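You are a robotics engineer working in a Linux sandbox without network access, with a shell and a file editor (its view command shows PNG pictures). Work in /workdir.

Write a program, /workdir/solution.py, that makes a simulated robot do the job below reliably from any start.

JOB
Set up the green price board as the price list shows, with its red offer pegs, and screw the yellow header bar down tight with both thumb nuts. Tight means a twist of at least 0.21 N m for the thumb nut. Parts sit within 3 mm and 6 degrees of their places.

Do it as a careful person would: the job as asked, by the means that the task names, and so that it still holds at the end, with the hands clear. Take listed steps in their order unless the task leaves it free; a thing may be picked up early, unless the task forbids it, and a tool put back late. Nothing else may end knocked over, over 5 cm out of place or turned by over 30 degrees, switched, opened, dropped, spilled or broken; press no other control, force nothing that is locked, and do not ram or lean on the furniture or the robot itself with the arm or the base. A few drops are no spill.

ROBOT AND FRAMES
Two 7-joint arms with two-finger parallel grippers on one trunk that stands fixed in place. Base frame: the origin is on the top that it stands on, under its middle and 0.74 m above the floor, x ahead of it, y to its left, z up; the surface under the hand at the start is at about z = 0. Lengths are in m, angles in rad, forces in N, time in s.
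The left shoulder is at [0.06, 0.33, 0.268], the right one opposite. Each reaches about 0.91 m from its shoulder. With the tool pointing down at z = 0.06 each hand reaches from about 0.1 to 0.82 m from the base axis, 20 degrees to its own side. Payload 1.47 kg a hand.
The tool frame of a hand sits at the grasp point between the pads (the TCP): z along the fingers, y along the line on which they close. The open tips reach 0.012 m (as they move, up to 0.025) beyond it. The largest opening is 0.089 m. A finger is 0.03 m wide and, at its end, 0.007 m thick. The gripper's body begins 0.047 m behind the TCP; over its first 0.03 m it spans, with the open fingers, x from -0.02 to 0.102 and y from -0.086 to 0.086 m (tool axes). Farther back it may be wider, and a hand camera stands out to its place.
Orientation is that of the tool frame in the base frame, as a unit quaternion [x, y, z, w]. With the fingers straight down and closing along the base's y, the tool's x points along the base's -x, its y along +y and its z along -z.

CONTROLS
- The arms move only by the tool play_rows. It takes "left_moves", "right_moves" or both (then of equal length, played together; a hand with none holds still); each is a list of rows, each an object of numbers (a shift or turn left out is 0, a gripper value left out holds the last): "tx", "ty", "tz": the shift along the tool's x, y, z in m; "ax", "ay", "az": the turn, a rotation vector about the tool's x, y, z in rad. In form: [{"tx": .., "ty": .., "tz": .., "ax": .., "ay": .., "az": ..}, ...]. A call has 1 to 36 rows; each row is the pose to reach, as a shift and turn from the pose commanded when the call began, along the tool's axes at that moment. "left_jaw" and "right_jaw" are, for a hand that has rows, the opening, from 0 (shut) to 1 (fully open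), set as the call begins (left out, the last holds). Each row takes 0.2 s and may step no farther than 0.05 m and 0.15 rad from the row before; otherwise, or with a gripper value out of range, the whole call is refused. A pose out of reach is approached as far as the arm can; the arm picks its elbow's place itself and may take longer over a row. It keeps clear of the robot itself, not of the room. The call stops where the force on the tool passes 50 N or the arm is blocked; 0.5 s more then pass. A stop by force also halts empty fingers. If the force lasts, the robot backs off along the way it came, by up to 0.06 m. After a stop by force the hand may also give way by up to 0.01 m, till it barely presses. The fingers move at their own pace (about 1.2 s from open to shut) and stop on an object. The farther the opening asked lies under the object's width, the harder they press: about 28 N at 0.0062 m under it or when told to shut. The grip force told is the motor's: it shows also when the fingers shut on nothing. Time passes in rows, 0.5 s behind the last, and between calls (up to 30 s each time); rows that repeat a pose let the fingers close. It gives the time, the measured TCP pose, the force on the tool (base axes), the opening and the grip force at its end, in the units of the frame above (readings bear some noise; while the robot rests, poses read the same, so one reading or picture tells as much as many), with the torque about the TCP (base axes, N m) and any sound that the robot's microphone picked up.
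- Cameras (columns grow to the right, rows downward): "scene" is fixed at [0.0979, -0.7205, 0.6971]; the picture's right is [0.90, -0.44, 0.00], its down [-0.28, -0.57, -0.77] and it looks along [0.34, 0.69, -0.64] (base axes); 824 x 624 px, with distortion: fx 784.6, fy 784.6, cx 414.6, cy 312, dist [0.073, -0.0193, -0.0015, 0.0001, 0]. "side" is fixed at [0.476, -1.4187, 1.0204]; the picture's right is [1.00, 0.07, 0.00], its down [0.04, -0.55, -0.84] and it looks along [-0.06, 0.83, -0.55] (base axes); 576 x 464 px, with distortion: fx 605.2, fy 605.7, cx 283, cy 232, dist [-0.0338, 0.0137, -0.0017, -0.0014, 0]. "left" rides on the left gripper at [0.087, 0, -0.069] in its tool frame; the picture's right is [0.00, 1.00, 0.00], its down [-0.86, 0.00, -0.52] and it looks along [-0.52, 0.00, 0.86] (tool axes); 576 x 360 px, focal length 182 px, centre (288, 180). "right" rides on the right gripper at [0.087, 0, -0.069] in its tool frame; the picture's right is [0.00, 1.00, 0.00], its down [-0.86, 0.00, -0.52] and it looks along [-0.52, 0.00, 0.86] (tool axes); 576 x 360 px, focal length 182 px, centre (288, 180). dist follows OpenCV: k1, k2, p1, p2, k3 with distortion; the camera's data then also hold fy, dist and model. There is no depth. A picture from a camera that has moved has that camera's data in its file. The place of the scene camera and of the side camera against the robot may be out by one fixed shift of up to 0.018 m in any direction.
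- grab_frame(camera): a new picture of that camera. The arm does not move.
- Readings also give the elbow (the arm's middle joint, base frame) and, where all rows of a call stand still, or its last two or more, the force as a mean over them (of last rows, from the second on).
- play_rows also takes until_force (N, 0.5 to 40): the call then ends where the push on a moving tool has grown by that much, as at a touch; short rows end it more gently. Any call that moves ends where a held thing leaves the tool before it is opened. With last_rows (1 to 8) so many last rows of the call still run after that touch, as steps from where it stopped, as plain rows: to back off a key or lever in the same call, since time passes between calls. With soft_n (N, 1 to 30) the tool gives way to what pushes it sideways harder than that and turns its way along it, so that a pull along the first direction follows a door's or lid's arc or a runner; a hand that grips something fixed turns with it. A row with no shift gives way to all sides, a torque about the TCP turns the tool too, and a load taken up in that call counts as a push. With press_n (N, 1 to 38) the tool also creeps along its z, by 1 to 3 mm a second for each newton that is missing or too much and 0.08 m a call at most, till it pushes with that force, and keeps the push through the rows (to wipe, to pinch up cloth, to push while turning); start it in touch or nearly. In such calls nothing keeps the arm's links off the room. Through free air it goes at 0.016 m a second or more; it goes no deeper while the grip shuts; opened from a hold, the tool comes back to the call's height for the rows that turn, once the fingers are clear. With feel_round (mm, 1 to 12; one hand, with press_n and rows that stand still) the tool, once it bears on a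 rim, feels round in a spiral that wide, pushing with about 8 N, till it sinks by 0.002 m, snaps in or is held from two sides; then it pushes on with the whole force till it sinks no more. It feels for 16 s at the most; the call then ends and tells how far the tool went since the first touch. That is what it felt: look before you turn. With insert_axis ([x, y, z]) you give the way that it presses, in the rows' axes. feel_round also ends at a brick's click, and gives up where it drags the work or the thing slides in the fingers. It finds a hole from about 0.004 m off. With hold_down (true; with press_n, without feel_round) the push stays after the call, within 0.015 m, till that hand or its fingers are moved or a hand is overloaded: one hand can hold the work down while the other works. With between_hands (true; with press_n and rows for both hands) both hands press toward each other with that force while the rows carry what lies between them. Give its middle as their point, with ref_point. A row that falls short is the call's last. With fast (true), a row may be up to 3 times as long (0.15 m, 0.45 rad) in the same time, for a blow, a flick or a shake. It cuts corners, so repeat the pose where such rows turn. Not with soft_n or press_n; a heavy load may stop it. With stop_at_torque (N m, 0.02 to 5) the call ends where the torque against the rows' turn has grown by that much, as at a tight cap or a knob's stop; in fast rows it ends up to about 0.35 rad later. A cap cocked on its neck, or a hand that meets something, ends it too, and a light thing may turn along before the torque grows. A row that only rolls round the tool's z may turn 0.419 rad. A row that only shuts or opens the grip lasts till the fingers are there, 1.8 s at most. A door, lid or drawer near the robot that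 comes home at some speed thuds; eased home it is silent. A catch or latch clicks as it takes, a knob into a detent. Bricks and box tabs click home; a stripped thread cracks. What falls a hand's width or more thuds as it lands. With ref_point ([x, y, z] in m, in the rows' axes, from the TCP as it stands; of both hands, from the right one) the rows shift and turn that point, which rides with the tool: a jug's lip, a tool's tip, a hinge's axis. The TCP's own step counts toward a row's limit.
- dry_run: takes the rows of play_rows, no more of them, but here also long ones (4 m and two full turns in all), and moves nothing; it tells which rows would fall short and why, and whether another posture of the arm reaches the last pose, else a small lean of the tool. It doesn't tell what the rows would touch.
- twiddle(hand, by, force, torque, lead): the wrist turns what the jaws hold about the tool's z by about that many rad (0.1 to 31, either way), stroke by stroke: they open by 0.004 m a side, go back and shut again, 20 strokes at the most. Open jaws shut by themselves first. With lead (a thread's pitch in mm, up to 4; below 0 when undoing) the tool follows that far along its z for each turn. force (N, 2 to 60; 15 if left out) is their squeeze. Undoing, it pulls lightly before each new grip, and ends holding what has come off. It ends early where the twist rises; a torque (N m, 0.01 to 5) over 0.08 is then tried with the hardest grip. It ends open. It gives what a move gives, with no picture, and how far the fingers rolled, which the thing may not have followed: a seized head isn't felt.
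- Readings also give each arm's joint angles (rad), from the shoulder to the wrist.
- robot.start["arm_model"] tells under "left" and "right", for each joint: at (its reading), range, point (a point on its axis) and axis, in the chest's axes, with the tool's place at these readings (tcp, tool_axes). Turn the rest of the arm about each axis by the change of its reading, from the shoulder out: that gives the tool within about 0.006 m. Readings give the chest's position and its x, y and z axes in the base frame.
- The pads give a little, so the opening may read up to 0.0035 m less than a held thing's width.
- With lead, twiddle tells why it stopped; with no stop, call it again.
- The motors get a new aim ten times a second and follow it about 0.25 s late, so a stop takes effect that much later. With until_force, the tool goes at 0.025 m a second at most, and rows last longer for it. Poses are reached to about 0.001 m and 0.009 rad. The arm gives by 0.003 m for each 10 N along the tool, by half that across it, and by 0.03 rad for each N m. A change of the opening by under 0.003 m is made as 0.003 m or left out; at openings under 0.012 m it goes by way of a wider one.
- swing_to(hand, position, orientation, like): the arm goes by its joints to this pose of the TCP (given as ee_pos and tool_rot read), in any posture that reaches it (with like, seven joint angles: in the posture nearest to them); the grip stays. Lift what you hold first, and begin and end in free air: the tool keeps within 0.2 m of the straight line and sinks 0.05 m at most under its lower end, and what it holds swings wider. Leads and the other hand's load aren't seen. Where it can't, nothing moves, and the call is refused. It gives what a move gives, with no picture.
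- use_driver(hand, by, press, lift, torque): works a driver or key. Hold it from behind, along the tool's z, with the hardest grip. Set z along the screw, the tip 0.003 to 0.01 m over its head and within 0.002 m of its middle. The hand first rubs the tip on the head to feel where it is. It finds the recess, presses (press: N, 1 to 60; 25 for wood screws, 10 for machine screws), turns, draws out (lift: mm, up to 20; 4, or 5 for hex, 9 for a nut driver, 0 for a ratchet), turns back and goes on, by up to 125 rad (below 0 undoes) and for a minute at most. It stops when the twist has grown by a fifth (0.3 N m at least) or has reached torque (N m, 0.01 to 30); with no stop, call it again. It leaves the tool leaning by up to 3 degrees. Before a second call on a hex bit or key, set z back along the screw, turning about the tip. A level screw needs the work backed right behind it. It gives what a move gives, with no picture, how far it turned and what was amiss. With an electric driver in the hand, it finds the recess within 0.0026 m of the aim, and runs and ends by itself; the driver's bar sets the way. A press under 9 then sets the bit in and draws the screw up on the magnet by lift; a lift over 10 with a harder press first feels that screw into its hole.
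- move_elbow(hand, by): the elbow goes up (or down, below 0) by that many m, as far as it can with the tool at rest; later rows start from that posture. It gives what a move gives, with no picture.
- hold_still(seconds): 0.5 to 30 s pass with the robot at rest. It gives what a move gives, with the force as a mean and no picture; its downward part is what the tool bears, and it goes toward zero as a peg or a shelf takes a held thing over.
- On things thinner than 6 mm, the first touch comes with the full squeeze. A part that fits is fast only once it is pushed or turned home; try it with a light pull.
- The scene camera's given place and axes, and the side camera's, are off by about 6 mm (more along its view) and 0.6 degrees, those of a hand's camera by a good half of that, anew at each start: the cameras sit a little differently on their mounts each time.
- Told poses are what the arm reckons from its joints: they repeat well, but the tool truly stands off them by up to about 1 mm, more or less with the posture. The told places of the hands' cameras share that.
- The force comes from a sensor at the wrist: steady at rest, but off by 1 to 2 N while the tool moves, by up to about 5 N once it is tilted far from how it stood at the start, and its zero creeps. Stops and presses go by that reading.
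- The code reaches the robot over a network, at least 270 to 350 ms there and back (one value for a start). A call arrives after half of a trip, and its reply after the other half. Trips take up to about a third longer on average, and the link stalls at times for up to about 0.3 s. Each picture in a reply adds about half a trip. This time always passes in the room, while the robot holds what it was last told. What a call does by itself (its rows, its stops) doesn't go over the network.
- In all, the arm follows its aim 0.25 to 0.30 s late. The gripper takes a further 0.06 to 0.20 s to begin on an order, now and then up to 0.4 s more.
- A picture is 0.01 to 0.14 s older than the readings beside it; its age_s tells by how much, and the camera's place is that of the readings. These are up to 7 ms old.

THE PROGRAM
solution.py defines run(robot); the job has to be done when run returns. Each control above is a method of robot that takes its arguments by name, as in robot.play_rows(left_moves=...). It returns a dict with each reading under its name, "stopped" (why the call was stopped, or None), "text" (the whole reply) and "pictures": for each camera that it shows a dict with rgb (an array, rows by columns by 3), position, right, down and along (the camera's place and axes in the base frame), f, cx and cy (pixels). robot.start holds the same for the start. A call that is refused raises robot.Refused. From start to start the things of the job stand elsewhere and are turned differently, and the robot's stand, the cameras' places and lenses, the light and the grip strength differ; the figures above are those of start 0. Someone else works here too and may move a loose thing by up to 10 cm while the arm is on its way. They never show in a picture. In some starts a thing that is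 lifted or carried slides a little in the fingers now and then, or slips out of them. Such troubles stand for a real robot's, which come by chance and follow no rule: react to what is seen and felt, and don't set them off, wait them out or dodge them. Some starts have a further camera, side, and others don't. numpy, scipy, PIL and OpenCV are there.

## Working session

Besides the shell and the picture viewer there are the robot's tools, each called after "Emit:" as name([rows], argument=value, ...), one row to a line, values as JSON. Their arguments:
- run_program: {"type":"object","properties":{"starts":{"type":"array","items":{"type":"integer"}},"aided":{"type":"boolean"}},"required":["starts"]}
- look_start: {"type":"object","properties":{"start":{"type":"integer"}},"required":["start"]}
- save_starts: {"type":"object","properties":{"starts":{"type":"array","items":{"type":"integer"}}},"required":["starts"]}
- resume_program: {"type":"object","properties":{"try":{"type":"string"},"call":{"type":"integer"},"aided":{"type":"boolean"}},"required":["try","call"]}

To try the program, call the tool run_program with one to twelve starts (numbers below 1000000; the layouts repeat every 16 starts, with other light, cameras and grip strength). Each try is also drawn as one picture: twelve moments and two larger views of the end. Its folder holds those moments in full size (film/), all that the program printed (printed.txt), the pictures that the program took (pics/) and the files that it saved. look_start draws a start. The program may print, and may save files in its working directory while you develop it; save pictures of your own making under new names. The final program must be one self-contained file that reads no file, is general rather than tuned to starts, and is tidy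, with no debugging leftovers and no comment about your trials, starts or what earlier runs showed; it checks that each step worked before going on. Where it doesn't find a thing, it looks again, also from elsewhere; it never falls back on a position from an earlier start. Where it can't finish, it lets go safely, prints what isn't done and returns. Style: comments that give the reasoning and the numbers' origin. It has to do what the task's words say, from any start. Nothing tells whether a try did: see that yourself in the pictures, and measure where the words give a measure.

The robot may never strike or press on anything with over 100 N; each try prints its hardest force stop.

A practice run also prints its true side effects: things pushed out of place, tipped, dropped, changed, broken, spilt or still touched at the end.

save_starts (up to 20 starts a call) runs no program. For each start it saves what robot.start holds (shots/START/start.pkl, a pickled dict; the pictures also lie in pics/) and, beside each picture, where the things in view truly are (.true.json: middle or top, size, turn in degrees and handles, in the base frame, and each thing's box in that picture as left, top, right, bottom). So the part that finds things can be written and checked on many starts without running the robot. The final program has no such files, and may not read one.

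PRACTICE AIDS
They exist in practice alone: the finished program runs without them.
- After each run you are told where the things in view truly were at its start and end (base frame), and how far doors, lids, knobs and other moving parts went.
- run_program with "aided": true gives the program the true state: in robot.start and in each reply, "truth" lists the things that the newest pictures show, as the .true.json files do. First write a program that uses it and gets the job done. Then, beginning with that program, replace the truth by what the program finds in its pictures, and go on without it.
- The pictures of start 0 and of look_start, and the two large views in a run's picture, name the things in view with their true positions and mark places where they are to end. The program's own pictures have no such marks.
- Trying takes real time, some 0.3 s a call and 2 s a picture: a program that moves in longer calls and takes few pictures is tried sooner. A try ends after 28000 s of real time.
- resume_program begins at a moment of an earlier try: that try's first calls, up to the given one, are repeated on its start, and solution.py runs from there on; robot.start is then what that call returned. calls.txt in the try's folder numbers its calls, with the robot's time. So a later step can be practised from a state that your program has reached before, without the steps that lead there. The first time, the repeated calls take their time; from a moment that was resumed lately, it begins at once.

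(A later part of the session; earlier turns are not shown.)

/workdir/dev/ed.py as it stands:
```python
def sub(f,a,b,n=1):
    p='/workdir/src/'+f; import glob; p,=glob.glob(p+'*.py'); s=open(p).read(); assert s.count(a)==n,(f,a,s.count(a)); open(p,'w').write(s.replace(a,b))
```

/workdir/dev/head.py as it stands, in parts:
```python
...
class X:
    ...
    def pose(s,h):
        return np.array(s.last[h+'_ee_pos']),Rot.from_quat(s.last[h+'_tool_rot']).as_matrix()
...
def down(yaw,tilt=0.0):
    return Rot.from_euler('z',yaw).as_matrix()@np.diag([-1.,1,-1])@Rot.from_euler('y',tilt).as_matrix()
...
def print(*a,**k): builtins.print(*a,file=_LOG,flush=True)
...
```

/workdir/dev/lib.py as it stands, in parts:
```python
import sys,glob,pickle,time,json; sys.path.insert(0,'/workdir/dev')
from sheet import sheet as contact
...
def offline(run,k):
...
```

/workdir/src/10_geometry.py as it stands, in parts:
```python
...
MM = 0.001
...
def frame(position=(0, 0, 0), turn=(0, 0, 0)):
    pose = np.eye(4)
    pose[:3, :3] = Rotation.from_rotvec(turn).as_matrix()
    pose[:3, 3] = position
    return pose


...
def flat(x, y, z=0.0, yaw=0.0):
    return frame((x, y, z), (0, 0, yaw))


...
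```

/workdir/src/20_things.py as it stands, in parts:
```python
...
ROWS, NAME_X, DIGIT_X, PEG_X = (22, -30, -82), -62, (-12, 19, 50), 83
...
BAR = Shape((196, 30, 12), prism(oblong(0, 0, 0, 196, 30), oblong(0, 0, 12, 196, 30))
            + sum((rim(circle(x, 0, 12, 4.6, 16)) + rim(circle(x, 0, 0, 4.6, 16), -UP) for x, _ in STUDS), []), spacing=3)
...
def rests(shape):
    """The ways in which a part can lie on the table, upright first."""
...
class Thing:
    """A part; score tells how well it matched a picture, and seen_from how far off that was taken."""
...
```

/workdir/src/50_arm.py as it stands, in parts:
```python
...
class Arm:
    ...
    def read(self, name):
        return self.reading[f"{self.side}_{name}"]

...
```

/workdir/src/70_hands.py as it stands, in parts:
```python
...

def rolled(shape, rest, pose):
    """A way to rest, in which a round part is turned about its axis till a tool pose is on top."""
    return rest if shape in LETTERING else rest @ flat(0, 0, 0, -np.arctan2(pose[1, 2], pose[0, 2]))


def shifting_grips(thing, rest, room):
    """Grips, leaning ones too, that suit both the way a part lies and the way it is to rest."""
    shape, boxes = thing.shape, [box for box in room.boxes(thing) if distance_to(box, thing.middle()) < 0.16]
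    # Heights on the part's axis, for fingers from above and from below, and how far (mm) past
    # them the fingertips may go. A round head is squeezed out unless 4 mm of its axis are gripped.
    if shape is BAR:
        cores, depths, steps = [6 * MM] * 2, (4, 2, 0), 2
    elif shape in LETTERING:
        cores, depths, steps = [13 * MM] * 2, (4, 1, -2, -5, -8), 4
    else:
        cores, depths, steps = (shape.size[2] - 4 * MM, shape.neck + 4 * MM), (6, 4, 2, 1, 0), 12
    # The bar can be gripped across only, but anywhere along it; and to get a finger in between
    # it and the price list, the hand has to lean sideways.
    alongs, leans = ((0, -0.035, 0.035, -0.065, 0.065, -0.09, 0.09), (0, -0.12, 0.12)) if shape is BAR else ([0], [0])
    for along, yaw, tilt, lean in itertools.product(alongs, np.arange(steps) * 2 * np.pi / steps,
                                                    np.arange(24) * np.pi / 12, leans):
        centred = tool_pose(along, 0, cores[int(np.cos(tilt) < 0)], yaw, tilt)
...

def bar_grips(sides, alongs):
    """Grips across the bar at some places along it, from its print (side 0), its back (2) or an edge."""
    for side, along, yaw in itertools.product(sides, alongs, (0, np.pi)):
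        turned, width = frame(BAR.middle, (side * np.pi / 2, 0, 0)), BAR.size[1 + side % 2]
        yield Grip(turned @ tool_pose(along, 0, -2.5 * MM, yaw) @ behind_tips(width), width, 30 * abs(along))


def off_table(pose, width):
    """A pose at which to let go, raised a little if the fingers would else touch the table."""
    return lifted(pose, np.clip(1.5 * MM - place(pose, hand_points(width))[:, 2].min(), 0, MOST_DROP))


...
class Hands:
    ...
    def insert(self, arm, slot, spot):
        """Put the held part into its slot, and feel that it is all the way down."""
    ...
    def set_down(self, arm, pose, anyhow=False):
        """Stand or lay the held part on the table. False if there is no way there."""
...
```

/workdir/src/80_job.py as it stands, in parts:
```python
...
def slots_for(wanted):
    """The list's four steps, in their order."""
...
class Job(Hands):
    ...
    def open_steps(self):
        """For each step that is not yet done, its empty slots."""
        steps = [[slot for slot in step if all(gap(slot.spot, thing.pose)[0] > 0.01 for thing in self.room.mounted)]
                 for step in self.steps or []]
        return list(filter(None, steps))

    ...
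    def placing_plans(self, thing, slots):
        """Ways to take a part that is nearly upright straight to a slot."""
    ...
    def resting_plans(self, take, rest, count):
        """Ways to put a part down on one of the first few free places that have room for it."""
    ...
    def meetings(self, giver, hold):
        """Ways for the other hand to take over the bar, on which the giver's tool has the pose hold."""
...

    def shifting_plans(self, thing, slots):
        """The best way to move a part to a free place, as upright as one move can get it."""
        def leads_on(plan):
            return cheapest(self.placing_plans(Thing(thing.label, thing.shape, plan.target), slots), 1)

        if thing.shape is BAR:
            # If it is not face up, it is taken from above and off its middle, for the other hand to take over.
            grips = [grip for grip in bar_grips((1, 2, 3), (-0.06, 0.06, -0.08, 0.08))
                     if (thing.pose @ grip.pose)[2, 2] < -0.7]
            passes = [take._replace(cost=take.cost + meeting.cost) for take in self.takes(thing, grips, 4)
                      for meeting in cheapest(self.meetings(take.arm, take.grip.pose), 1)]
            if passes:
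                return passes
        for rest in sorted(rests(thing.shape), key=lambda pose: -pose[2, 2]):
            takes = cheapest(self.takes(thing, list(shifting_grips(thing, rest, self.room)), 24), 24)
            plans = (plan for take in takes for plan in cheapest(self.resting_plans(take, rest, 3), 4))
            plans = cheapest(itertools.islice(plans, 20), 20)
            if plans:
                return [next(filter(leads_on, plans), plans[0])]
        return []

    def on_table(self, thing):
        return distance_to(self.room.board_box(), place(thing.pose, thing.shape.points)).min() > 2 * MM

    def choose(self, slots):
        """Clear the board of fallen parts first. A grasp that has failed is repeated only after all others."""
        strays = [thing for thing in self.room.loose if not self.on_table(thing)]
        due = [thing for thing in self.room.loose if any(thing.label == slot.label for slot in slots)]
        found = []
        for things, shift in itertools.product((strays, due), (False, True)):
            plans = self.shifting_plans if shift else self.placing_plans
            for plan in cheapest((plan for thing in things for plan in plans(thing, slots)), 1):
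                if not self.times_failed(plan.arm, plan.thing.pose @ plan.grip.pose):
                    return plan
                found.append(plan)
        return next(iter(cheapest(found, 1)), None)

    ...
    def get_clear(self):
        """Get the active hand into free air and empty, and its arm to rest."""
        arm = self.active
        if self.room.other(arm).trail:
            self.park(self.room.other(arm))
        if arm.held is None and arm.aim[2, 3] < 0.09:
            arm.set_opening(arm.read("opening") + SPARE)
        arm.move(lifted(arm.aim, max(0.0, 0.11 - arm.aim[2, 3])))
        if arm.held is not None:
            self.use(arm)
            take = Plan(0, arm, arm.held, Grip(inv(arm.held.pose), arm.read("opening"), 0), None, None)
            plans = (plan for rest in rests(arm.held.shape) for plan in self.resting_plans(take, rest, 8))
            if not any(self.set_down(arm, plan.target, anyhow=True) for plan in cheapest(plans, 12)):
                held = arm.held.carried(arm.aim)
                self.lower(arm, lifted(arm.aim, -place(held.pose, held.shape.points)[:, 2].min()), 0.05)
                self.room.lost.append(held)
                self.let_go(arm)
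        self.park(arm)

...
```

```bash
cd /workdir; for s in 1 5 10; do grep -v -E "no route|crowded" runs/036_start$s/log.txt | cut -c1-230 | tail -n +4 | head -30; echo ======; done
```

```text
plan bar left [529.5, -144.9, 12.0, 160.4] grip [-60.0, -0.0, -16.3, 0.0] 1.00 to False 5.1 t 140.5 SHIFT -1.0>9.0
#16  confirm peg 0.27 55 [460.5, -221.9, -0.0, 0.0]
  close look True [-1.0, 0.0, -0.0, 0.2]
  grip 0.03 [-0.1, 0.1, -0.5, -0.2]
  meeting 2.4 [360.0, 4.2, 284.2, -180.0] [ 0.  -0.7 -0.7] [ 1. -0. -0.]
  passed True 0.012 [0.6, -0.5, 0.0] [0.05, 0.11, 0.15] [-0.2, 0.1, -0.4, -0.1] None [ 0.7 -0.6 -0.   2.6  0.8  0.8  0.2] [ 0.2 -0.5  0.3  2.5  1.   1.  -0.1]
  set down [0.4, -0.2, 0.3, 0.2]
  TWISTED right [-1.9 -0.3  2.5  2.   0.2  0.9  2. ] [0.6 0.3 0.  2.  0.  0.9 2.2]
#17  TWISTED right [-3.   1.   2.7  2.3 -0.4  1.8  2.1] [-0.8 -0.8  0.   2.3 -0.   1.6  1.6]
  UNTWIST right [-3.   1.   2.6  2.3 -0.4  1.8  2.2] [-0.8 -0.8  0.   2.3 -0.   1.6  1.6]
  untwisted [-0.8 -0.8  0.   2.3  0.   1.6  1.6] [0.3, -0.2, 0.4, 0.1] None
#18#19#20#21#22hunt bar [392. -34.   0.] 6 0.89 [397.8, -33.0, 15.2, 108.4] [-0. -1.  0.] True
plan bar right [397.8, -33.0, 15.2, 108.4] grip [60.0, -22.5, 6.0, 151.1] -0.00 to False 4.7 t 306.3 SHIFT 0.0>9.0
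#23  close look True [0.0, 0.0, 0.0, -0.0]
  grip 0.012 [0.3, -0.2, 0.1, -0.0]
  meeting 2.3 [360.0, -4.2, 275.8, -0.0] [0.  0.7 0.7] [ 1. -0.  0.]
  passed True 0.03 [0.1, 0.3, 0.2] [0.16, -0.04, -0.09] [0.0, -0.3, 0.1, 0.1] None [-0.1 -0.3  0.5  2.3  1.1  1.  -0.1] [ 0.6 -0.4 -0.1  2.5  0.9  0.8  0. ]
  set down [0.1, 1.1, -0.0, -0.2]
#24#25#26#27#28#29hunt bar [ 332. -106.    0.] 6 0.91 [332.1, -107.5, 0.0, 0.2] [0. 0. 1.] True
plan bar right [332.3, -107.6, 0.0, 0.3] grip [0.0, 0.0, 28.0, -0.0] -1.00 to [0.0, 87.0, 18.0, -0.0] 3.1 t 434.9 
#30  close look True [0.0, -0.3, 0.0, -0.1]
  grip 0.03 [-0.6, -0.4, -0.1, 0.1]
#31  board [0.4, 0.4, 0.0, 0.2] 0.99 495 ['0.99']
  in hand [ 0. -0. -0.] 0.0 0.95 | [ 0.9 -0.  -1. ] -0.1 0.94 | [ 0.9 -0.  -1. ] -0.1 0.94 |
  press [1.4, 0.3, 0.3, 0.0] [-3.2 -1.4 -4.7]
#32#33#34#35#36  board [-0.3, -0.3, 0.0, -0.2] 0.97 2797 ['1.00', '0.99', '0.99', '0.99', '1.00']
  check bar s0.97 n1082 d1.1 bar 0.94
real 619 cpu 100
======
plan bar left [337.6, -242.1, 12.0, 1.4] grip [-60.0, -0.0, -16.3, -180.0] 1.00 to False 5.2 t 140.9 SHIFT -1.0>9.0
#14  close look True [1.5, 0.8, -0.0, -0.0]
  grip 0.03 [0.0, 0.2, -0.0, 0.2]
  meeting 2.3 [360.0, 4.2, 284.2, -0.0] [-0.  -0.7 -0.7] [ 1. -0.  0.]
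  passed True 0.012 [0.6, -0.1, 0.3] [0.08, 0.07, 0.2] [-0.3, 0.3, -0.3, -0.0] None [ 0.6 -0.3 -0.1  2.3  0.9  0.9 -0. ] [ 0.4 -0.4  0.1  2.5  1.   0.9 -0. ]
  set down [0.7, 1.0, -0.2, -0.2]
#15  TWISTED right [-0.8 -0.2  1.9  2.2  0.2  0.9  1.5] [ 1.1  0.1  0.   2.2 -0.   0.9  1.6]
#16  TWISTED right [-3.   1.   2.7  2.3 -0.4  1.7  2.1] [-0.8 -0.8  0.   2.3 -0.   1.6  1.6]
  UNTWIST right [-3.   1.   2.7  2.3 -0.4  1.7  2.1] [-0.8 -0.8  0.   2.3 -0.   1.6  1.6]
  untwisted [-0.8 -0.8  0.   2.3 -0.   1.6  1.6] [0.4, -0.9, -0.1, 0.1] None
#17#18#19hunt bar [236.   2.   0.] 5 0.82 [243.0, 3.9, 15.8, -102.1] [-0.  1.  0.] True
plan bar right [243.0, 3.9, 15.8, -102.1] grip [60.0, 22.5, 6.0, -180.0] 0.00 to False 4.6 t 297.2 SHIFT 0.0>9.0
#20  close look True [0.0, -0.0, 0.1, -0.0]
  grip 0.012 [0.4, 0.1, 0.0, -0.0]
  meeting 2.4 [360.0, -4.2, 275.8, 180.0] [0.  0.7 0.7] [ 1. -0.  0.]
  passed True 0.03 [-0.4, 1.1, 0.6] [0.02, -0.08, -0.08] [-0.6, -0.5, -0.6, 0.1] None [ 0.6 -0.6  0.   2.6  0.9  0.8  0.1] [ 0.7 -0.5 -0.1  2.5  0.9  0.8  0.1]
  set down [0.5, -1.1, -1.0, -0.1]
#21#22#23  dry run left hand would fall short: row 17, 18, 19, 20 (row 17: the arm would meet the other arm; short by 0.018 m and 0.314 rad; no clear posture reaches the last pose from here; it does with the tool turned by [-0.227
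  dry run left hand would fall short: row 17, 18, 19, 20 (row 17: the arm would meet the other arm; short by 0.011 m and 0.175 rad; no clear posture reaches the last pose from here; it does with the tool turned by [-0.227, -0.14, 
  dry run left hand would fall short: row 16, 17, 18, 19, 20 (row 16: the arm would meet the other arm; short by 0.007 m and 0.122 rad; no clear posture reaches the last pose from here; it does with the tool turned by [-0.227, -0.
  dry run left hand would fall short: row 17, 18, 19, 20 (row 17: the arm would meet the other arm; short by 0.009 m and 0.14 rad; no clear posture reaches the last pose from here; it does with the tool turned by [-0.227, -0.14, 0
  dry run left hand would fall short: row 17, 18, 19, 20 (row 17: the arm would meet the other arm; short by 0.011 m and 0.14 rad; no clear posture reaches the last pose from here; it does with the tool turned by [-0.227, -0.14, 0
#24hunt bar [176. -82.   0.] 4 0.91 [175.5, -83.7, 0.0, 45.4] [0. 0. 1.] True
plan bar left [175.9, -83.5, 0.0, 45.5] grip [0.0, 0.0, 28.0, 180.0] -1.00 to [0.0, 87.0, 18.0, -0.0] 18.8 t 416.1 
#25  close look True [-0.6, -0.2, 0.0, -0.0]
  grip 0.03 [-0.7, 0.0, 0.1, -0.1]
#26  board [0.1, -0.0, 0.0, -0.0] 1.00 496 ['1.00']
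  in hand [-0.2  0.2  0. ] -0.0 0.93 | [ 0.7  0.2 -0.7] -0.2 0.93 | [ 0.4  0.2 -0.2] -0.5 0.86 |
  press [0.4, -0.1, 0.0, -0.1] [ 0.7  0.  -3.8]
#27#28#29#30  board [0.1, 0.0, 0.0, -0.0] 0.98 2235 ['0.99', '0.99', '1.00', '1.00']
======
plan bar right [241.2, -401.9, 12.0, 17.5] grip [-60.0, -0.0, -16.3, -180.0] 1.00 to False 5.8 t 117.4 SHIFT -1.0>9.0
#16  close look True [-0.5, 0.7, -0.0, 0.0]
  grip 0.0299 [-0.2, 0.4, 0.1, -0.2]
  meeting 2.3 [360.0, -4.2, 284.2, -0.0] [ 0.   0.7 -0.7] [ 1. -0.  0.]
  passed True 0.0119 [-0.4, -1.3, 0.3] [-0.15, -0.09, -0.07] [-0.3, -0.8, -0.0, 0.0] None [ 0.8 -0.3 -0.3  2.3  0.8  0.9  0. ] [ 0.3 -0.5  0.2  2.5  1.   0.9 -0. ]
  set down [0.6, -0.2, -0.2, 0.2]
#17#18#19#20hunt bar [128.  98.   0.] 4 0.89 [134.2, 95.6, 15.0, -110.9] [-0.  1.  0.] True
TROUBLE Trouble the bar cannot be taken as it seems to lie [83.0, 176.6, 219.5, -150.0]
  TWISTED right [-0.7 -0.2  1.9  2.2  0.3  0.8  2.6] [ 1.2  0.1  0.   2.3 -0.   0.8  2.8]
#21  TWISTED right [-3.1  1.   2.7  2.3 -0.4  1.7  2.1] [-0.8 -0.8  0.   2.3 -0.   1.6  1.6]
  UNTWIST right [-3.   1.   2.7  2.3 -0.4  1.7  2.1] [-0.8 -0.8  0.   2.3 -0.   1.6  1.6]
  untwisted [-0.8 -0.8  0.   2.3  0.   1.6  1.6] [-0.2, -0.5, -0.0, 0.1] None
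#22#23#24hunt bar [128.2  95.6   0. ] 4 0.81 [133.9, 95.9, 14.8, -82.0] [0. 1. 0.] True
TROUBLE Trouble the bar cannot be taken as it seems to lie [83.4, 172.9, 220.2, -150.0]
  TWISTED right [-1.  -0.1  2.2  2.2  0.2  0.8  2.7] [1.2 0.1 0.  2.3 0.  0.8 2.8]
#25  TWISTED right [-3.1  1.   2.7  2.3 -0.4  1.7  2.1] [-0.8 -0.8  0.   2.4  0.   1.6  1.6]
  UNTWIST right [-3.   1.   2.7  2.3 -0.4  1.7  2.1] [-0.8 -0.8  0.   2.3  0.   1.6  1.6]
  untwisted [-0.8 -0.8  0.   2.3  0.   1.6  1.6] [0.0, 0.0, 0.0, 0.1] None
#26#27#28hunt bar [127.9  95.9   0. ] 4 0.73 [133.8, 82.1, 14.5, -73.5] [0. 1. 0.] True
TROUBLE Trouble the bar cannot be taken as it seems to lie [82.9, 173.2, 220.6, -149.8]
  TWISTED right [-0.8 -0.1  2.   2.3  0.1  0.8  2.7] [1.2 0.  0.  2.3 0.  0.8 2.8]
#29  TWISTED right [-3.1  1.   2.7  2.3 -0.4  1.7  2.1] [-0.8 -0.8  0.   2.3  0.   1.6  1.6]
  UNTWIST right [-3.   1.   2.7  2.3 -0.4  1.7  2.1] [-0.8 -0.8  0.   2.3 -0.   1.6  1.6]
  untwisted [-0.8 -0.8  0.   2.3  0.   1.6  1.6] [0.4, 0.3, 0.6, 0.1] None
#30#31#32hunt bar [127.8  82.1   0. ] 4 0.87 [134.5, 95.8, 15.1, -72.5] [0. 1. 0.] True
TROUBLE Trouble the bar cannot be taken as it seems to lie [83.0, 159.8, 130.4, -150.0]
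  TWISTED right [-0.7 -0.2  1.9  2.2  0.3  0.8  2.6] [1.2 0.1 0.  2.2 0.  0.8 2.8]
#33  TWISTED right [-3.   1.   2.7  2.3 -0.4  1.8  2.1] [-0.8 -0.8  0.   2.3 -0.   1.6  1.6]
  UNTWIST right [-3.   1.   2.6  2.3 -0.4  1.8  2.2] [-0.8 -0.8  0.   2.3  0.   1.6  1.6]
  untwisted [-0.8 -0.8  0.   2.3  0.   1.6  1.6] [-0.5, 0.0, 0.1, -0.2] None
======
```

```bash
cd /workdir; python - <<'E'
import sys,re; sys.path.insert(0,'/workdir/dev')
from ed import sub
s=open('/workdir/src/80_job.py').read()
a=s.index('    def shifting_plans(self'); b=s.index('    def on_table(self')
s=s[:a]+'''    def passing_plans(self, thing):
        """Ways to take a bar that is not face up, off its middle, so that the other hand can take over."""
        grips = list(from_above(thing.pose, bar_grips((1, 2, 3), (-0.06, 0.06, -0.08, 0.08))))
        for take in self.takes(thing, grips, 4) if thing.shape is BAR else []:
            for meeting in cheapest(self.meetings(take.arm, take.grip.pose), 1):
                yield take._replace(cost=take.cost + meeting.cost)

    def leads_on(self, plan):
        """Whether a part can go on toward its slot from where a plan puts it down."""
        thing = Thing(plan.thing.label, plan.thing.shape, plan.target)
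        plans = itertools.chain(self.placing_plans(thing, sum(self.open_steps(), [])), self.passing_plans(thing))
        return any(each.cost < np.inf for each in plans)

    def shifting_plans(self, thing):
        """The best way to move a part to a free place, as upright as one move can get it."""
        for rest in sorted(rests(thing.shape), key=lambda pose: -pose[2, 2]):
            takes = cheapest(self.takes(thing, list(shifting_grips(thing, rest, self.room)), 24), 24)
            plans = (plan for take in takes for plan in cheapest(self.resting_plans(take, rest, 3), 4))
            plans = cheapest(itertools.islice(plans, 20), 20)
            if plans:
                return [next(filter(self.leads_on, plans), plans[0])]
        return []

'''+s[b:]
open('/workdir/src/80_job.py','w').write(s)
sub('80','''        for things, shift in itertools.product((strays, due), (False, True)):
            plans = self.shifting_plans if shift else self.placing_plans
            for plan in cheapest((plan for thing in things for plan in plans(thing, slots)), 1):
''','''        planners = (lambda thing: self.placing_plans(thing, slots), self.passing_plans, self.shifting_plans)
        for things, planner in itertools.product((strays, due), planners):
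            for plan in cheapest((plan for thing in things for plan in planner(thing)), 1):
''')
sub('80','''            plans = (plan for rest in rests(arm.held.shape) for plan in self.resting_plans(take, rest, 8))
            if not any(self.set_down(arm, plan.target, anyhow=True) for plan in cheapest(plans, 12)):
''','''            plans = cheapest((plan for rest in rests(arm.held.shape) for plan in self.resting_plans(take, rest, 8)), 16)
            if not any(self.set_down(arm, plan.target, anyhow=True)
                       for plan in itertools.chain(filter(self.leads_on, plans), plans)):
''')
s=open('/workdir/src/70_hands.py').read()
a=s.index('def bar_grips('); b=s.index('def off_table(')
bg=s[a:b]; s=s[:a]+s[b:]
bg=bg+'''def from_above(pose, grips):
    return [grip for grip in grips if (pose @ grip.pose)[2, 2] < -0.7]


'''
s=s.replace('def rolled(shape',bg+'def rolled(shape')
open('/workdir/src/70_hands.py','w').write(s)
sub('80','grips = list(from_above(thing.pose, bar_grips((1, 2, 3), (-0.06, 0.06, -0.08, 0.08))))','grips = from_above(thing.pose, bar_grips((1, 2, 3), (-0.06, 0.06, -0.08, 0.08)))')
sub('70','''    if shape is BAR:
        cores, depths, steps = [6 * MM] * 2, (4, 2, 0), 2
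''','''    if shape is BAR:
        yield from from_above(rest, from_above(thing.pose, bar_grips((1, 3), (0, -0.035, 0.035))))
        cores, depths, steps = [6 * MM] * 2, (4, 2, 0), 2
''')
E
sed -n '/^def shifting_grips/,/^def off_table/p' src/70_hands.py | head -20
cat > /tmp/m.py <<'E'
import sys; sys.path.insert(0,"/workdir/dev")
from lib import *
J=offline('036_start10',20); R=J.room
WANTED=[('pine',NAME_X,22)]; J.steps=slots_for(WANTED)[2:3]
R.loose=[t for t in R.loose if t.label!='bar']; bar=Thing('bar',BAR,flat(.128,.096,.015,np.pi/2)@frame(turn=(np.pi/2,0,0))@frame(-BAR.middle)); R.loose.append(bar)
for q in (1,3):
    bar.pose=flat(.128,.096,.015,np.pi/2)@frame(turn=(q*np.pi/2,0,0))@frame(-BAR.middle)
    t=time.time(); p=J.choose(J.steps[0]); print(p and (p.arm.side,p.cost,p.grip,p.target,J.leads_on(p) if p.target is not None else None),time.time()-t)
E
python /tmp/m.py
```

```text
def shifting_grips(thing, rest, room):
    """Grips, leaning ones too, that suit both the way a part lies and the way it is to rest."""
    shape, boxes = thing.shape, [box for box in room.boxes(thing) if distance_to(box, thing.middle()) < 0.16]
    # Heights on the part's axis, for fingers from above and from below, and how far (mm) past
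    # them the fingertips may go. A round head is squeezed out unless 4 mm of its axis are gripped.
    if shape is BAR:
        yield from from_above(rest, from_above(thing.pose, bar_grips((1, 3), (0, -0.035, 0.035))))
        cores, depths, steps = [6 * MM] * 2, (4, 2, 0), 2
    elif shape in LETTERING:
        cores, depths, steps = [13 * MM] * 2, (4, 1, -2, -5, -8), 4
    else:
        cores, depths, steps = (shape.size[2] - 4 * MM, shape.neck + 4 * MM), (6, 4, 2, 1, 0), 12
    # The bar can be gripped across only, but anywhere along it; and to get a finger in between
    # it and the price list, the hand has to lean sideways.
    alongs, leans = ((0, -0.035, 0.035, -0.065, 0.065, -0.09, 0.09), (0, -0.12, 0.12)) if shape is BAR else ([0], [0])
    for along, yaw, tilt, lean in itertools.product(alongs, np.arange(steps) * 2 * np.pi / steps,
                                                    np.arange(24) * np.pi / 12, leans):
        centred = tool_pose(along, 0, cores[int(np.cos(tilt) < 0)], yaw, tilt)
        width = np.abs(centred[:2, 1]) @ shape.size[:2] if shape in LETTERING else shape.size[0]
        resting = rolled(shape, rest, centred)
('left', np.float64(23.886037607073046), Grip(pose=array([[-1.  ,  0.  ,  0.  , -0.04],
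       [ 0.  , -0.  , -1.  ,  0.02],
       [ 0.  , -1.  ,  0.  ,  0.01],
       [ 0.  ,  0.  ,  0.  ,  1.  ]]), width=np.float64(0.012), flaw=1.05), array([[-0.71, -0.  ,  0.71,  0.18],
       [ 0.71, -0.  ,  0.71,  0.18],
       [ 0.  ,  1.  ,  0.  ,  0.01],
       [ 0.  ,  0.  ,  0.  ,  1.  ]]), True) 1.1789181232452393
('left', np.float64(23.886037607073057), Grip(pose=array([[-1.  ,  0.  ,  0.  , -0.04],
       [ 0.  ,  0.  ,  1.  , -0.02],
       [ 0.  ,  1.  , -0.  ,  0.01],
       [ 0.  ,  0.  ,  0.  ,  1.  ]]), width=np.float64(0.012), flaw=1.05), array([[-0.71,  0.  , -0.71,  0.19],
       [ 0.71,  0.  , -0.71,  0.19],
       [ 0.  , -1.  , -0.  ,  0.02],
       [ 0.  ,  0.  ,  0.  ,  1.  ]]), True) 1.2758724689483643
```

```bash
cd /workdir; cat src/30_view.py src/35_prints.py
```

```text
# --------------------------------------------------------------------------------------
# Pictures, and fitting shapes to their edges
# --------------------------------------------------------------------------------------

class View:
    """A picture from a hand camera."""

    def __init__(self, picture, tool, opening, mount):
        self.rgb = picture["rgb"].astype(np.float32)
        self.grey = self.rgb @ np.float32([0.35, 0.5, 0.15])
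        self.focal, self.centre = picture["f"], np.array([picture["cx"], picture["cy"]]) - 0.5
        # Hues that run from about -1 to 1 whatever the brightness.
        r, g, b = np.moveaxis(cv2.GaussianBlur(self.rgb, (0, 0), 0.8), 2, 0)
        self.green = np.clip(((g - r) / (g + r + 12) - 0.05) / 0.06, -1, 1)
        self.red, self.yellow = (r - np.maximum(g, b)) / (r + 20), (np.minimum(r, g) - b) / (g + 20)
        self.tint = np.log(np.dstack([r + 6, g + 6]) / np.dstack([g + 6, b + 6]))
        self.tool, self.opening, self.blurs = tool, opening, {}
        self.seat(mount)

    def seat(self, mount):
        """Put the camera at its pose on the tool, and mark the pixels that the hand itself covers."""
        self.camera = self.tool @ mount
        self.eye = self.camera[:3, 3]
        self.hand = np.zeros(self.grey.shape, np.uint8)
        body = ((-0.034, 0.034), (-0.055, 0.055), (-0.048, -0.062))
        for ranges in finger_boxes(self.opening) + [body]:
            self.paint(self.hand, place(self.tool, box_corners(*ranges)))
        self.hand = cv2.dilate(self.hand, np.ones((7, 7), np.uint8))

    def project(self, points):
        seen = place(inv(self.camera), points)
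        uv = seen[..., :2] / np.maximum(seen[..., 2:], 1e-4) * self.focal + self.centre
        return np.clip(uv, -3e4, 3e4).astype(np.float32)

    def paint(self, mask, corners, value=1):
        """Fill in the picture of a convex body, cut off where it runs behind the camera."""
        depth = place(inv(self.camera), corners)[:, 2] - 0.015
        points = list(corners[depth > 0])
        for i, j in zip(*np.nonzero((depth[:, None] > 0) & (depth[None] < 0))):
            points.append(corners[i] + (corners[j] - corners[i]) * depth[i] / (depth[i] - depth[j]))
        if points:
            cv2.fillConvexPoly(mask, cv2.convexHull(self.project(points).round().astype(np.int32)), value)

    def open_pixels(self, boxes=()):
        """1 where neither the hand nor one of the boxes is in the way."""
        mask = 1 - self.hand
        for box in boxes:
            self.paint(mask, hull_of(box, 2 * MM), 0)
        return cv2.copyMakeBorder(mask[3:-3, 3:-3], 3, 3, 3, 3, cv2.BORDER_CONSTANT, value=0)

    def sample(self, image, points, how=cv2.INTER_LINEAR):
        return pixels(image, self.project(points), how)

    def smooth(self, cell, point):
        """The grey picture, blurred to suit samples that lie a cell apart near the point."""
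        sigma = max(0.25, round(1.6 * cell * self.focal / length(point - self.eye)) / 4)
        if sigma not in self.blurs:
            self.blurs[sigma] = cv2.GaussianBlur(self.grey, (0, 0), sigma)
        return self.blurs[sigma]


def pixels(image, uv, how=cv2.INTER_LINEAR):
    """Values of an image at any array of places; 0 outside of it."""
    count = uv.size // 2
    sheet = np.zeros((count // 1024 + 1, 1024, 2), np.float32)
    sheet.reshape(-1, 2)[:count] = uv.reshape(-1, 2)
    values = cv2.remap(image, sheet, None, how)
    return values.reshape(-1, *image.shape[2:])[:count].reshape(uv.shape[:-1] + image.shape[2:])


def nearest_edges(view, image, points, along, reach):
    """For points on a shape's edges: the best colour step within reach (px) across each edge."""
    uv = view.project(points)
    tangent = unit(view.project(points + MM * along) - uv)
    normal = tangent[:, ::-1] * (1, -1)
    offsets = np.arange(-reach - 1, reach + 1.01, 0.25)
    spots = uv[:, None] + normal[:, None] * offsets[:, None]
    profile = sum(pixels(image, spots + shift * tangent[:, None], cv2.INTER_CUBIC) for shift in (-1, 0, 1)) / 3
    step = length(profile[:, 4:] - profile[:, :-4])
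    before, here, after, offsets = step[:, :-2], step[:, 1:-1], step[:, 2:], offsets[3:-3]
    merit = np.where((here >= before) & (here > after), here * np.exp(-0.5 * (offsets / reach) ** 2), 0)
    best = np.arange(len(uv)), merit.argmax(1)
    between = (before - after)[best] / np.minimum((before - 2 * here + after)[best], -1e-6)
    shift = offsets[best[1]] + 0.125 * np.clip(between, -1, 1)
    return uv + normal * shift[:, None], normal, np.where(merit[best] > 0, here[best], 0)


Fit = namedtuple("Fit", "pose support count correction")

# How far a fit may be expected to move: shifts (m) and turns (rad) along the base's axes.
ON_TABLE = (0.01, 0.01, 1e-6, 1e-6, 1e-6, 0.1)
ANY_WAY = (0.005,) * 3 + (0.15,) * 3
FIXED = (1e-6,) * 6


def fit(views, masks, shape, pose, freedom, reaches, mount=FIXED, axes=np.eye(3)):
    """Move a shape, and the camera on its mount if that is set free, onto the pictures' edges.

    The search narrows through the reaches (px); while they are wide it goes by the
    silhouette alone, which is hard to mistake. support is the share of edges found in place.
    """
    basis = block_diag(*[pose[:3, :3].T @ axes] * 2, np.eye(6))
    stiffness = basis / np.r_[freedom, mount] ** 2 @ basis.T
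    moved, correction = np.zeros(12), np.eye(4)
    cameras = [view.camera for view in views]
    for reach in reaches:
        found, count = [], 0
        for view, mask, camera in zip(views, masks, cameras):
            view.camera = camera @ correction
            eye = place(inv(pose), view.camera[:3, 3])
            use = shape.showing(eye, reach > 4) & (view.sample(mask, place(pose, shape.points), 0) > 0)
            if use.any():
                points = shape.points[use]
                image = 50 * view.green[..., None] if shape is BOARD and reach > 4 else view.rgb
                uv, normal, strength = nearest_edges(view, image, place(pose, points),
                                                     shape.along[use] @ pose[:3, :3].T, reach)
                # Grain makes steps of about 3 grey levels.
                good = strength > 4
                found.append((view, camera, points[good], uv[good], normal[good]))
                count += use.sum()
            view.camera = camera
        if count < 8:
            return Fit(pose, 0.0, count, correction)
        for _ in range(3):
            misses, rates = [], []
            for view, camera, points, uv, normal in found:
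                to_camera = inv(camera @ correction) @ pose
                seen = place(to_camera, points)
                slope = seen[:, :2] / seen[:, 2:]
                misses.append(((uv - slope * view.focal - view.centre) * normal).sum(1))
                pull = np.c_[normal, -(slope * normal).sum(1)] * view.focal / seen[:, 2:]
                own = pull @ to_camera[:3, :3]
                rates.append(np.hstack([own, np.cross(points, own), -pull, -np.cross(seen, pull)]))
            miss, rate = np.concatenate(misses), np.vstack(rates)
            spread = max(0.4, reach / 3)
            weight = 1 / (spread ** 2 + miss ** 2)
            step = np.linalg.solve((rate.T * weight) @ rate + stiffness, (rate.T * weight) @ miss - stiffness @ moved)
            moved += step
            pose = pose @ frame(step[:3], step[3:6])
            correction = correction @ frame(step[6:9], step[9:])
    return Fit(pose, (np.abs(miss) < 0.7).sum() / count, count, correction)


# --------------------------------------------------------------------------------------
# Finding the price list and the board, the two green things
# --------------------------------------------------------------------------------------

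def search_green(views, masks, points, weights, ranges, steps):
    """The x, y and yaw at which the points with a weight above 0 fall on green and the others don't."""
    maps = [view.green * mask for view, mask in zip(views, masks)]
    steps = np.array(steps)
    for _ in range(4):
        trials = grid(*[np.arange(low, high, step) for (low, high), step in zip(ranges, steps)])
        scores = np.zeros(trials.shape[:3])
        for k, yaw in enumerate(trials[0, 0, :, 2]):
            spots = (trials[:, :, k] * (1, 1, 0))[:, :, None] + place(flat(0, 0, 0, yaw), points)
            scores[:, :, k] = sum(view.sample(green, spots, 0) for view, green in zip(views, maps)) @ weights
        x, y, yaw = best = trials[np.unravel_index(scores.argmax(), scores.shape)]
        ranges, steps = np.c_[best - 2 * steps, best + 2.1 * steps], steps / 2
    return flat(x, y, 0, yaw), scores.max()


def within(corners, points):
    return ((points >= corners.min(0)) & (points <= corners.max(0)))[:, :2].all(1)


def find_sheet(views, board):
    """The price list's sheet, anywhere on the table in front and facing the robot; or None."""
    points = box_corners(np.linspace(-200, 100, 18), np.linspace(20, 280, 14), [0.0])
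    green = within(LIST_PANEL, points) & ~np.any([within(tile, points) for tile in LIST_TILES + [LIST_HEADER]], 0)
    weights = np.where(green, 1 / green.sum(), -1 / (~green).sum())
    masks = [view.open_pixels([Thing("board", BOARD, board).box()]) for view in views]
    foot, score = search_green(views, masks, place(LEAN, points * MM), weights,
                               [(0.3, 0.8), (-0.4, 0.45), (-2.2, -0.9)], (0.014, 0.014, 0.1))
    return foot @ LEAN if score > 1 else None


def fit_sheet(views, rough):
    """The tiles lie 4 mm apart, so a fit that starts that far off takes one edge for the next."""
    masks = [view.open_pixels() for view in views]
    fits = [fit(views, masks, SHEET, rough @ frame((x * MM, 0, 0)), (0.01, 0.01, 0.002, 0.005, 0.005, 0.05),
                (4, 4, 3, 2, 1.2))
            for x in (-5, 0, 5)]
    return max(fits, key=lambda each: each.support).pose


def find_board(views):
    """The board's place, up to a half turn; or None."""
    corners = oblong(0, 0, 18, 200, 218)
    points, weights = [], []
    # Points at several distances inside and outside of the outline guide wide and fine steps alike.
    for a, b in zip(corners, np.roll(corners, -1, 0)):
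        for t, inward in zip(np.linspace(0.05, 0.95, 20), itertools.cycle((2, -16, 8, -4, 25, -2, 16, -8, 4, -25))):
            points.append(a + t * (b - a) + inward * unit(np.cross(UP, b - a)))
            weights.append(np.sign(inward) / 40)
    pose, score = search_green(views, [view.open_pixels() for view in views], np.array(points) * MM,
                               weights, [(0.1, 0.65), (-0.4, 0.45), (0, np.pi)], (0.014, 0.014, 0.13))
    return pose if score > 1 else None


def fit_board(views, rough, blockers, mount=FIXED):
    """Of the ways round that the board may lie, the one whose pockets match."""
    masks = [view.open_pixels(blockers) for view in views]
    fits = [fit(views, masks, BOARD, rough @ flat(0, 0, 0, turn), ON_TABLE, (14, 8, 5, 3, 2, 1.2), mount)
            for turn in (0, np.pi)]
    return max(fits, key=lambda each: each.support)


# --------------------------------------------------------------------------------------
# Telling the parts apart. The prints were traced from close pictures, 1.25 mm to a character.
# --------------------------------------------------------------------------------------

PRINTS = {
    tuple("01234"): """
|            |            |            |            |            |
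|   .+++.    |      ++.   |   ..++..   |   ..++..   |    ++++++  |
|  +######.  |     +##+   |  .######.  |  ++####+.  |    +#####  |
| .#######+  |   .+###+   | .+#######. | .#######+  |   .######  |
| +###++###. |  .#####+   | .###++###+ | +###++###. |   +######  |
| +##+  ###+ |  .#+###+   | +##+  +##+ | +##.  +##. |   +#++###  |
| ###+  +##+ |  .. ###+   | +##+  +##+ | .++.  +##. |   ##+.###  |
| ###+  +##+ |     ###+   | +##+  +##+ |      .+##. |  .##..###  |
| ###+  +##+ |     ###+   | .++.  +##+ |     .+##+. |  +## .###  |
| ###.  +##+ |     ###+   |      .###. |     +###.  |  +#+ .###  |
| ###.  +##+ |     ###+   |      +##+  |     +###.  | .##+ .###  |
| ###.  +##+ |     ###+   |     .###.  |     .+##+  | .##. .###  |
| ###.  +##+ |     ###+   |    .+##+   |      .+##. | +##  .###  |
| +##+  +##+ |     ###+   |    +##+    | ...   +##. | +#+  .###  |
| +##+  +##+ |     ###+   |   +###.    | +#+.  +##. |.###..+###+ |
| +##+  +##+ |     ###+   |  .###.     |.+##.  +##. |.########## |
| +##+  ###+ |     ###+   |  +##+      | +##. .+##. |.########## |
| +###++###. |     ###+   | .###++..+. | +##+++###. |.++++++###+ |
| .#######+  |     ###+   | +########+ | .#######+  |      .###  |
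|  +#####+.  |     ###+   | +########+ |  +#####+.  |      .###  |
|   ..++.    |     ++++   | .++++++++. |   ..++.    |      .+++  |
|            |            |            |            |            |""",
    tuple("56789"): """
|            |            |            |            |            |
| .++++++++. |   ......   | .......... |   ..++..   |    ....    |
| +########. |  .#####+.  | +########+ |  .+####+.  |  .+####+.  |
| +########. |  +######+. | +########+ |  +######+  |  +######+. |
| +##+.....  | .##+..+##. | .+++++###+ | .###++###. | .###++###. |
| .##+       | +##+  +##. |      .###. | .##+  +##. | .##+  +##+ |
| .##+       | +##.  .... |      +##+  | .##+  +##. | +##+  .##+ |
| .###+##+.  | +##+       |     .###+  | .##+..+##. | +##+  .##+ |
| .#######+  | +##+       |     +###.  | .+##++##+. | +##+  +##+ |
| .###++###. | +##+++++.  |     +##+   |  .######.  | +##+  +##+ |
| .##+  +##+ | +#######+. |    .###.   |  .######.  | .###++###+ |
|  ..   +##+ | +###++###. |    +##+    |  +##++##+  | .+#######+ |
|       +##+ | +##+  +##+ |   .+##+    | .##+..+##. |  .+++++##+ |
| ...   +##+ | +##+  +##+ |   .###.    | .##+  +##. |       +##+ |
| +##.  +##+ | +##.  +##+ |   +###     | .##+  +##. |       +##+ |
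| +##.  +##+ | +##.  +##+ |   +##+     | .##+  +##. | ....  .##+ |
| +##+  +##+ | +##+  +##. |  .###.     | .##+..+##. | .##+  +##+ |
| +###++###. | .###++###. |  .###.     | .###++###. | .##+..+##. |
| .#######+  | .+######+  |  +###.     |  +######+  | .+######+  |
|  +#####+.  |  .+####+.  |  +###      |  .+####+.  |  .+#####.  |
|   ..++.    |    ....    |  ++++      |    .++.    |   ......   |
|            |            |            |            |            |""",
    ("pine", "softener", "drink mix"): """
|     ..+..  .. ..   .  ....+.     |                                      |                                        |
|     +#++## +# +#.  #. #+++..     |                                      |                                        |
|     ++  .# +# +##  #. #.         |                                      |  .    .                                |
|     ++  +# +# ++++ #. #+...      | ...  .+.  ..............    ... .... | +#+#..#++# # #+ +.#..#.  .#. #+.+ #..+ |
|     +####. +# +. # #. #++++      |+#+#.+#+#++#+++###+##+++#+.++##+.+#+#.| +. .#.+  #.# ##.+.++#.   .#+ #+.+ .#+  |
|     ++     +# +. ++#. #.         |+#+..#. +#+#.  .#. #+..+##.++#...+..++| ++  #.###. # +.++.+##.   .+++++.+  #+  |
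|     +#     +# ++  ##. #+....     | .+#+#. .#+##+ .#. #++.++++#+#++.+### | ++ ++.+ +. # # +#.+..#   ..+#.+.# +++. |
|     .+     .+ ..  .+. .++++.     |++.#.#+.#+++   .#  #+..++.##+#...+..+.| +##+ .+  + + +  +.+. .+  ...+ ..+..  + |
|                                  | ++.  ++. ..    .  ++++.. ...+++..  ..|                                        |
|                                  |                                      |                                        |
|                                  |                                      |                                        |
|                               .. |               +.   ..                |           ++#.+##.++#.                 |
| +###+ .###  +##+              +. |              .#+   #.                |             + # ++# .+  .#+#           |
| #.    #. #. #. #.    . .. ..  +. |               ++   +.                |            +. # ++# .+  +. #           |
| #++.  #  ++.#  ++    #++#++#. +. |               ++   +.                |            #  #.++#.+.  +..#           |
| ++.#+ #  ++.#  ++    #  #. ++ ++ |              .##.  ##++              |           .+  .#+ .#+    ++#           |
|    .# #  ++.#  +.    #  #. ++ +. |                      .               |                         .+++           |
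| +. +# #. #. #. #.    #  #. ++ ++ |                                      |                          ..            |
| +###. .##+  +##+     #  #. ++ ++ |                                      |                                        |
|                                  |                                      |                                        |""",
    ("bar",): """
|                                                                                          |
| .+++++  .+++  .+++..   +.+.  +. .++.++  .++.      ..+..  ..+... ...  ...    ....   ...   |
| +#####.+####+ .#####. .####..##..#+.#+ .####.     +####. +####+ .#+ .+##+. .###+  +###+  |
| +####+.##++##..#++##+ .####. +#..#+ ++ +#++#+     ++++#+ .+++++..#+ ++++#+ .++++ .+++++. |
|   +#.  ##..##..#+ +#+ .#++#. +#++#. ++ +#. ##.    ++..++..#. +#..#+ ++  ++ .+.   .+. ++. |
|  .##+  ##..##..#+ +#+ .#++#+ .##++. ++ +#+        +#. ++..#. +#..#. ++. ++ ++.   .++.    |
|   ##+ .##..##..#+ +#+ +#++#+ .+##+     .##+       +#..#+..+++++ .#. ++. .. .++..  +#+    |
|   ##+ .##..##..#+ +#+ +#+.#+  +##+      +##+      +#++#+ +++++. .#. ++.    .++#+  .+#+.  |
|   ##+ .##..##..#+ +#+ +#..#+  +##.       .##+     +#+##. +#+.++ .#. ++.    .++++   .+++  |
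|  .##+ .##..##..#+ +#+ +#..#+  +##.     .. +##.    +#.    +#. ++ .#. ++. ++ .+.    . .++. |
|  .##+  ##..##..## +#+ +#++##. .##.     ##. ##.    +#.    +#+ ++ .#..++. ++ .+.   .#. ++. |
|  .##+  ##..##..#+ +#+.+#####. .##      +#. ##.    +#.    +#+ ++ .#..++. ++ .+.   .+. .+. |
|  .##+  ###### .#####+.##..##. .##      +#++#+     +#.    +#+ ++ .#+ ++++++ .++++..+++++. |
|  .##+  .####+ .#####..##  +#. .##.     .####+     +#.    +#+ +#..#+ .+##+. .#+++. ++##+  |
|   .+.   ....  .....  ...  ...  ..        ...      ..     ... ..  ..   ..   .....    .    |
|                                                                                          |"""}
```

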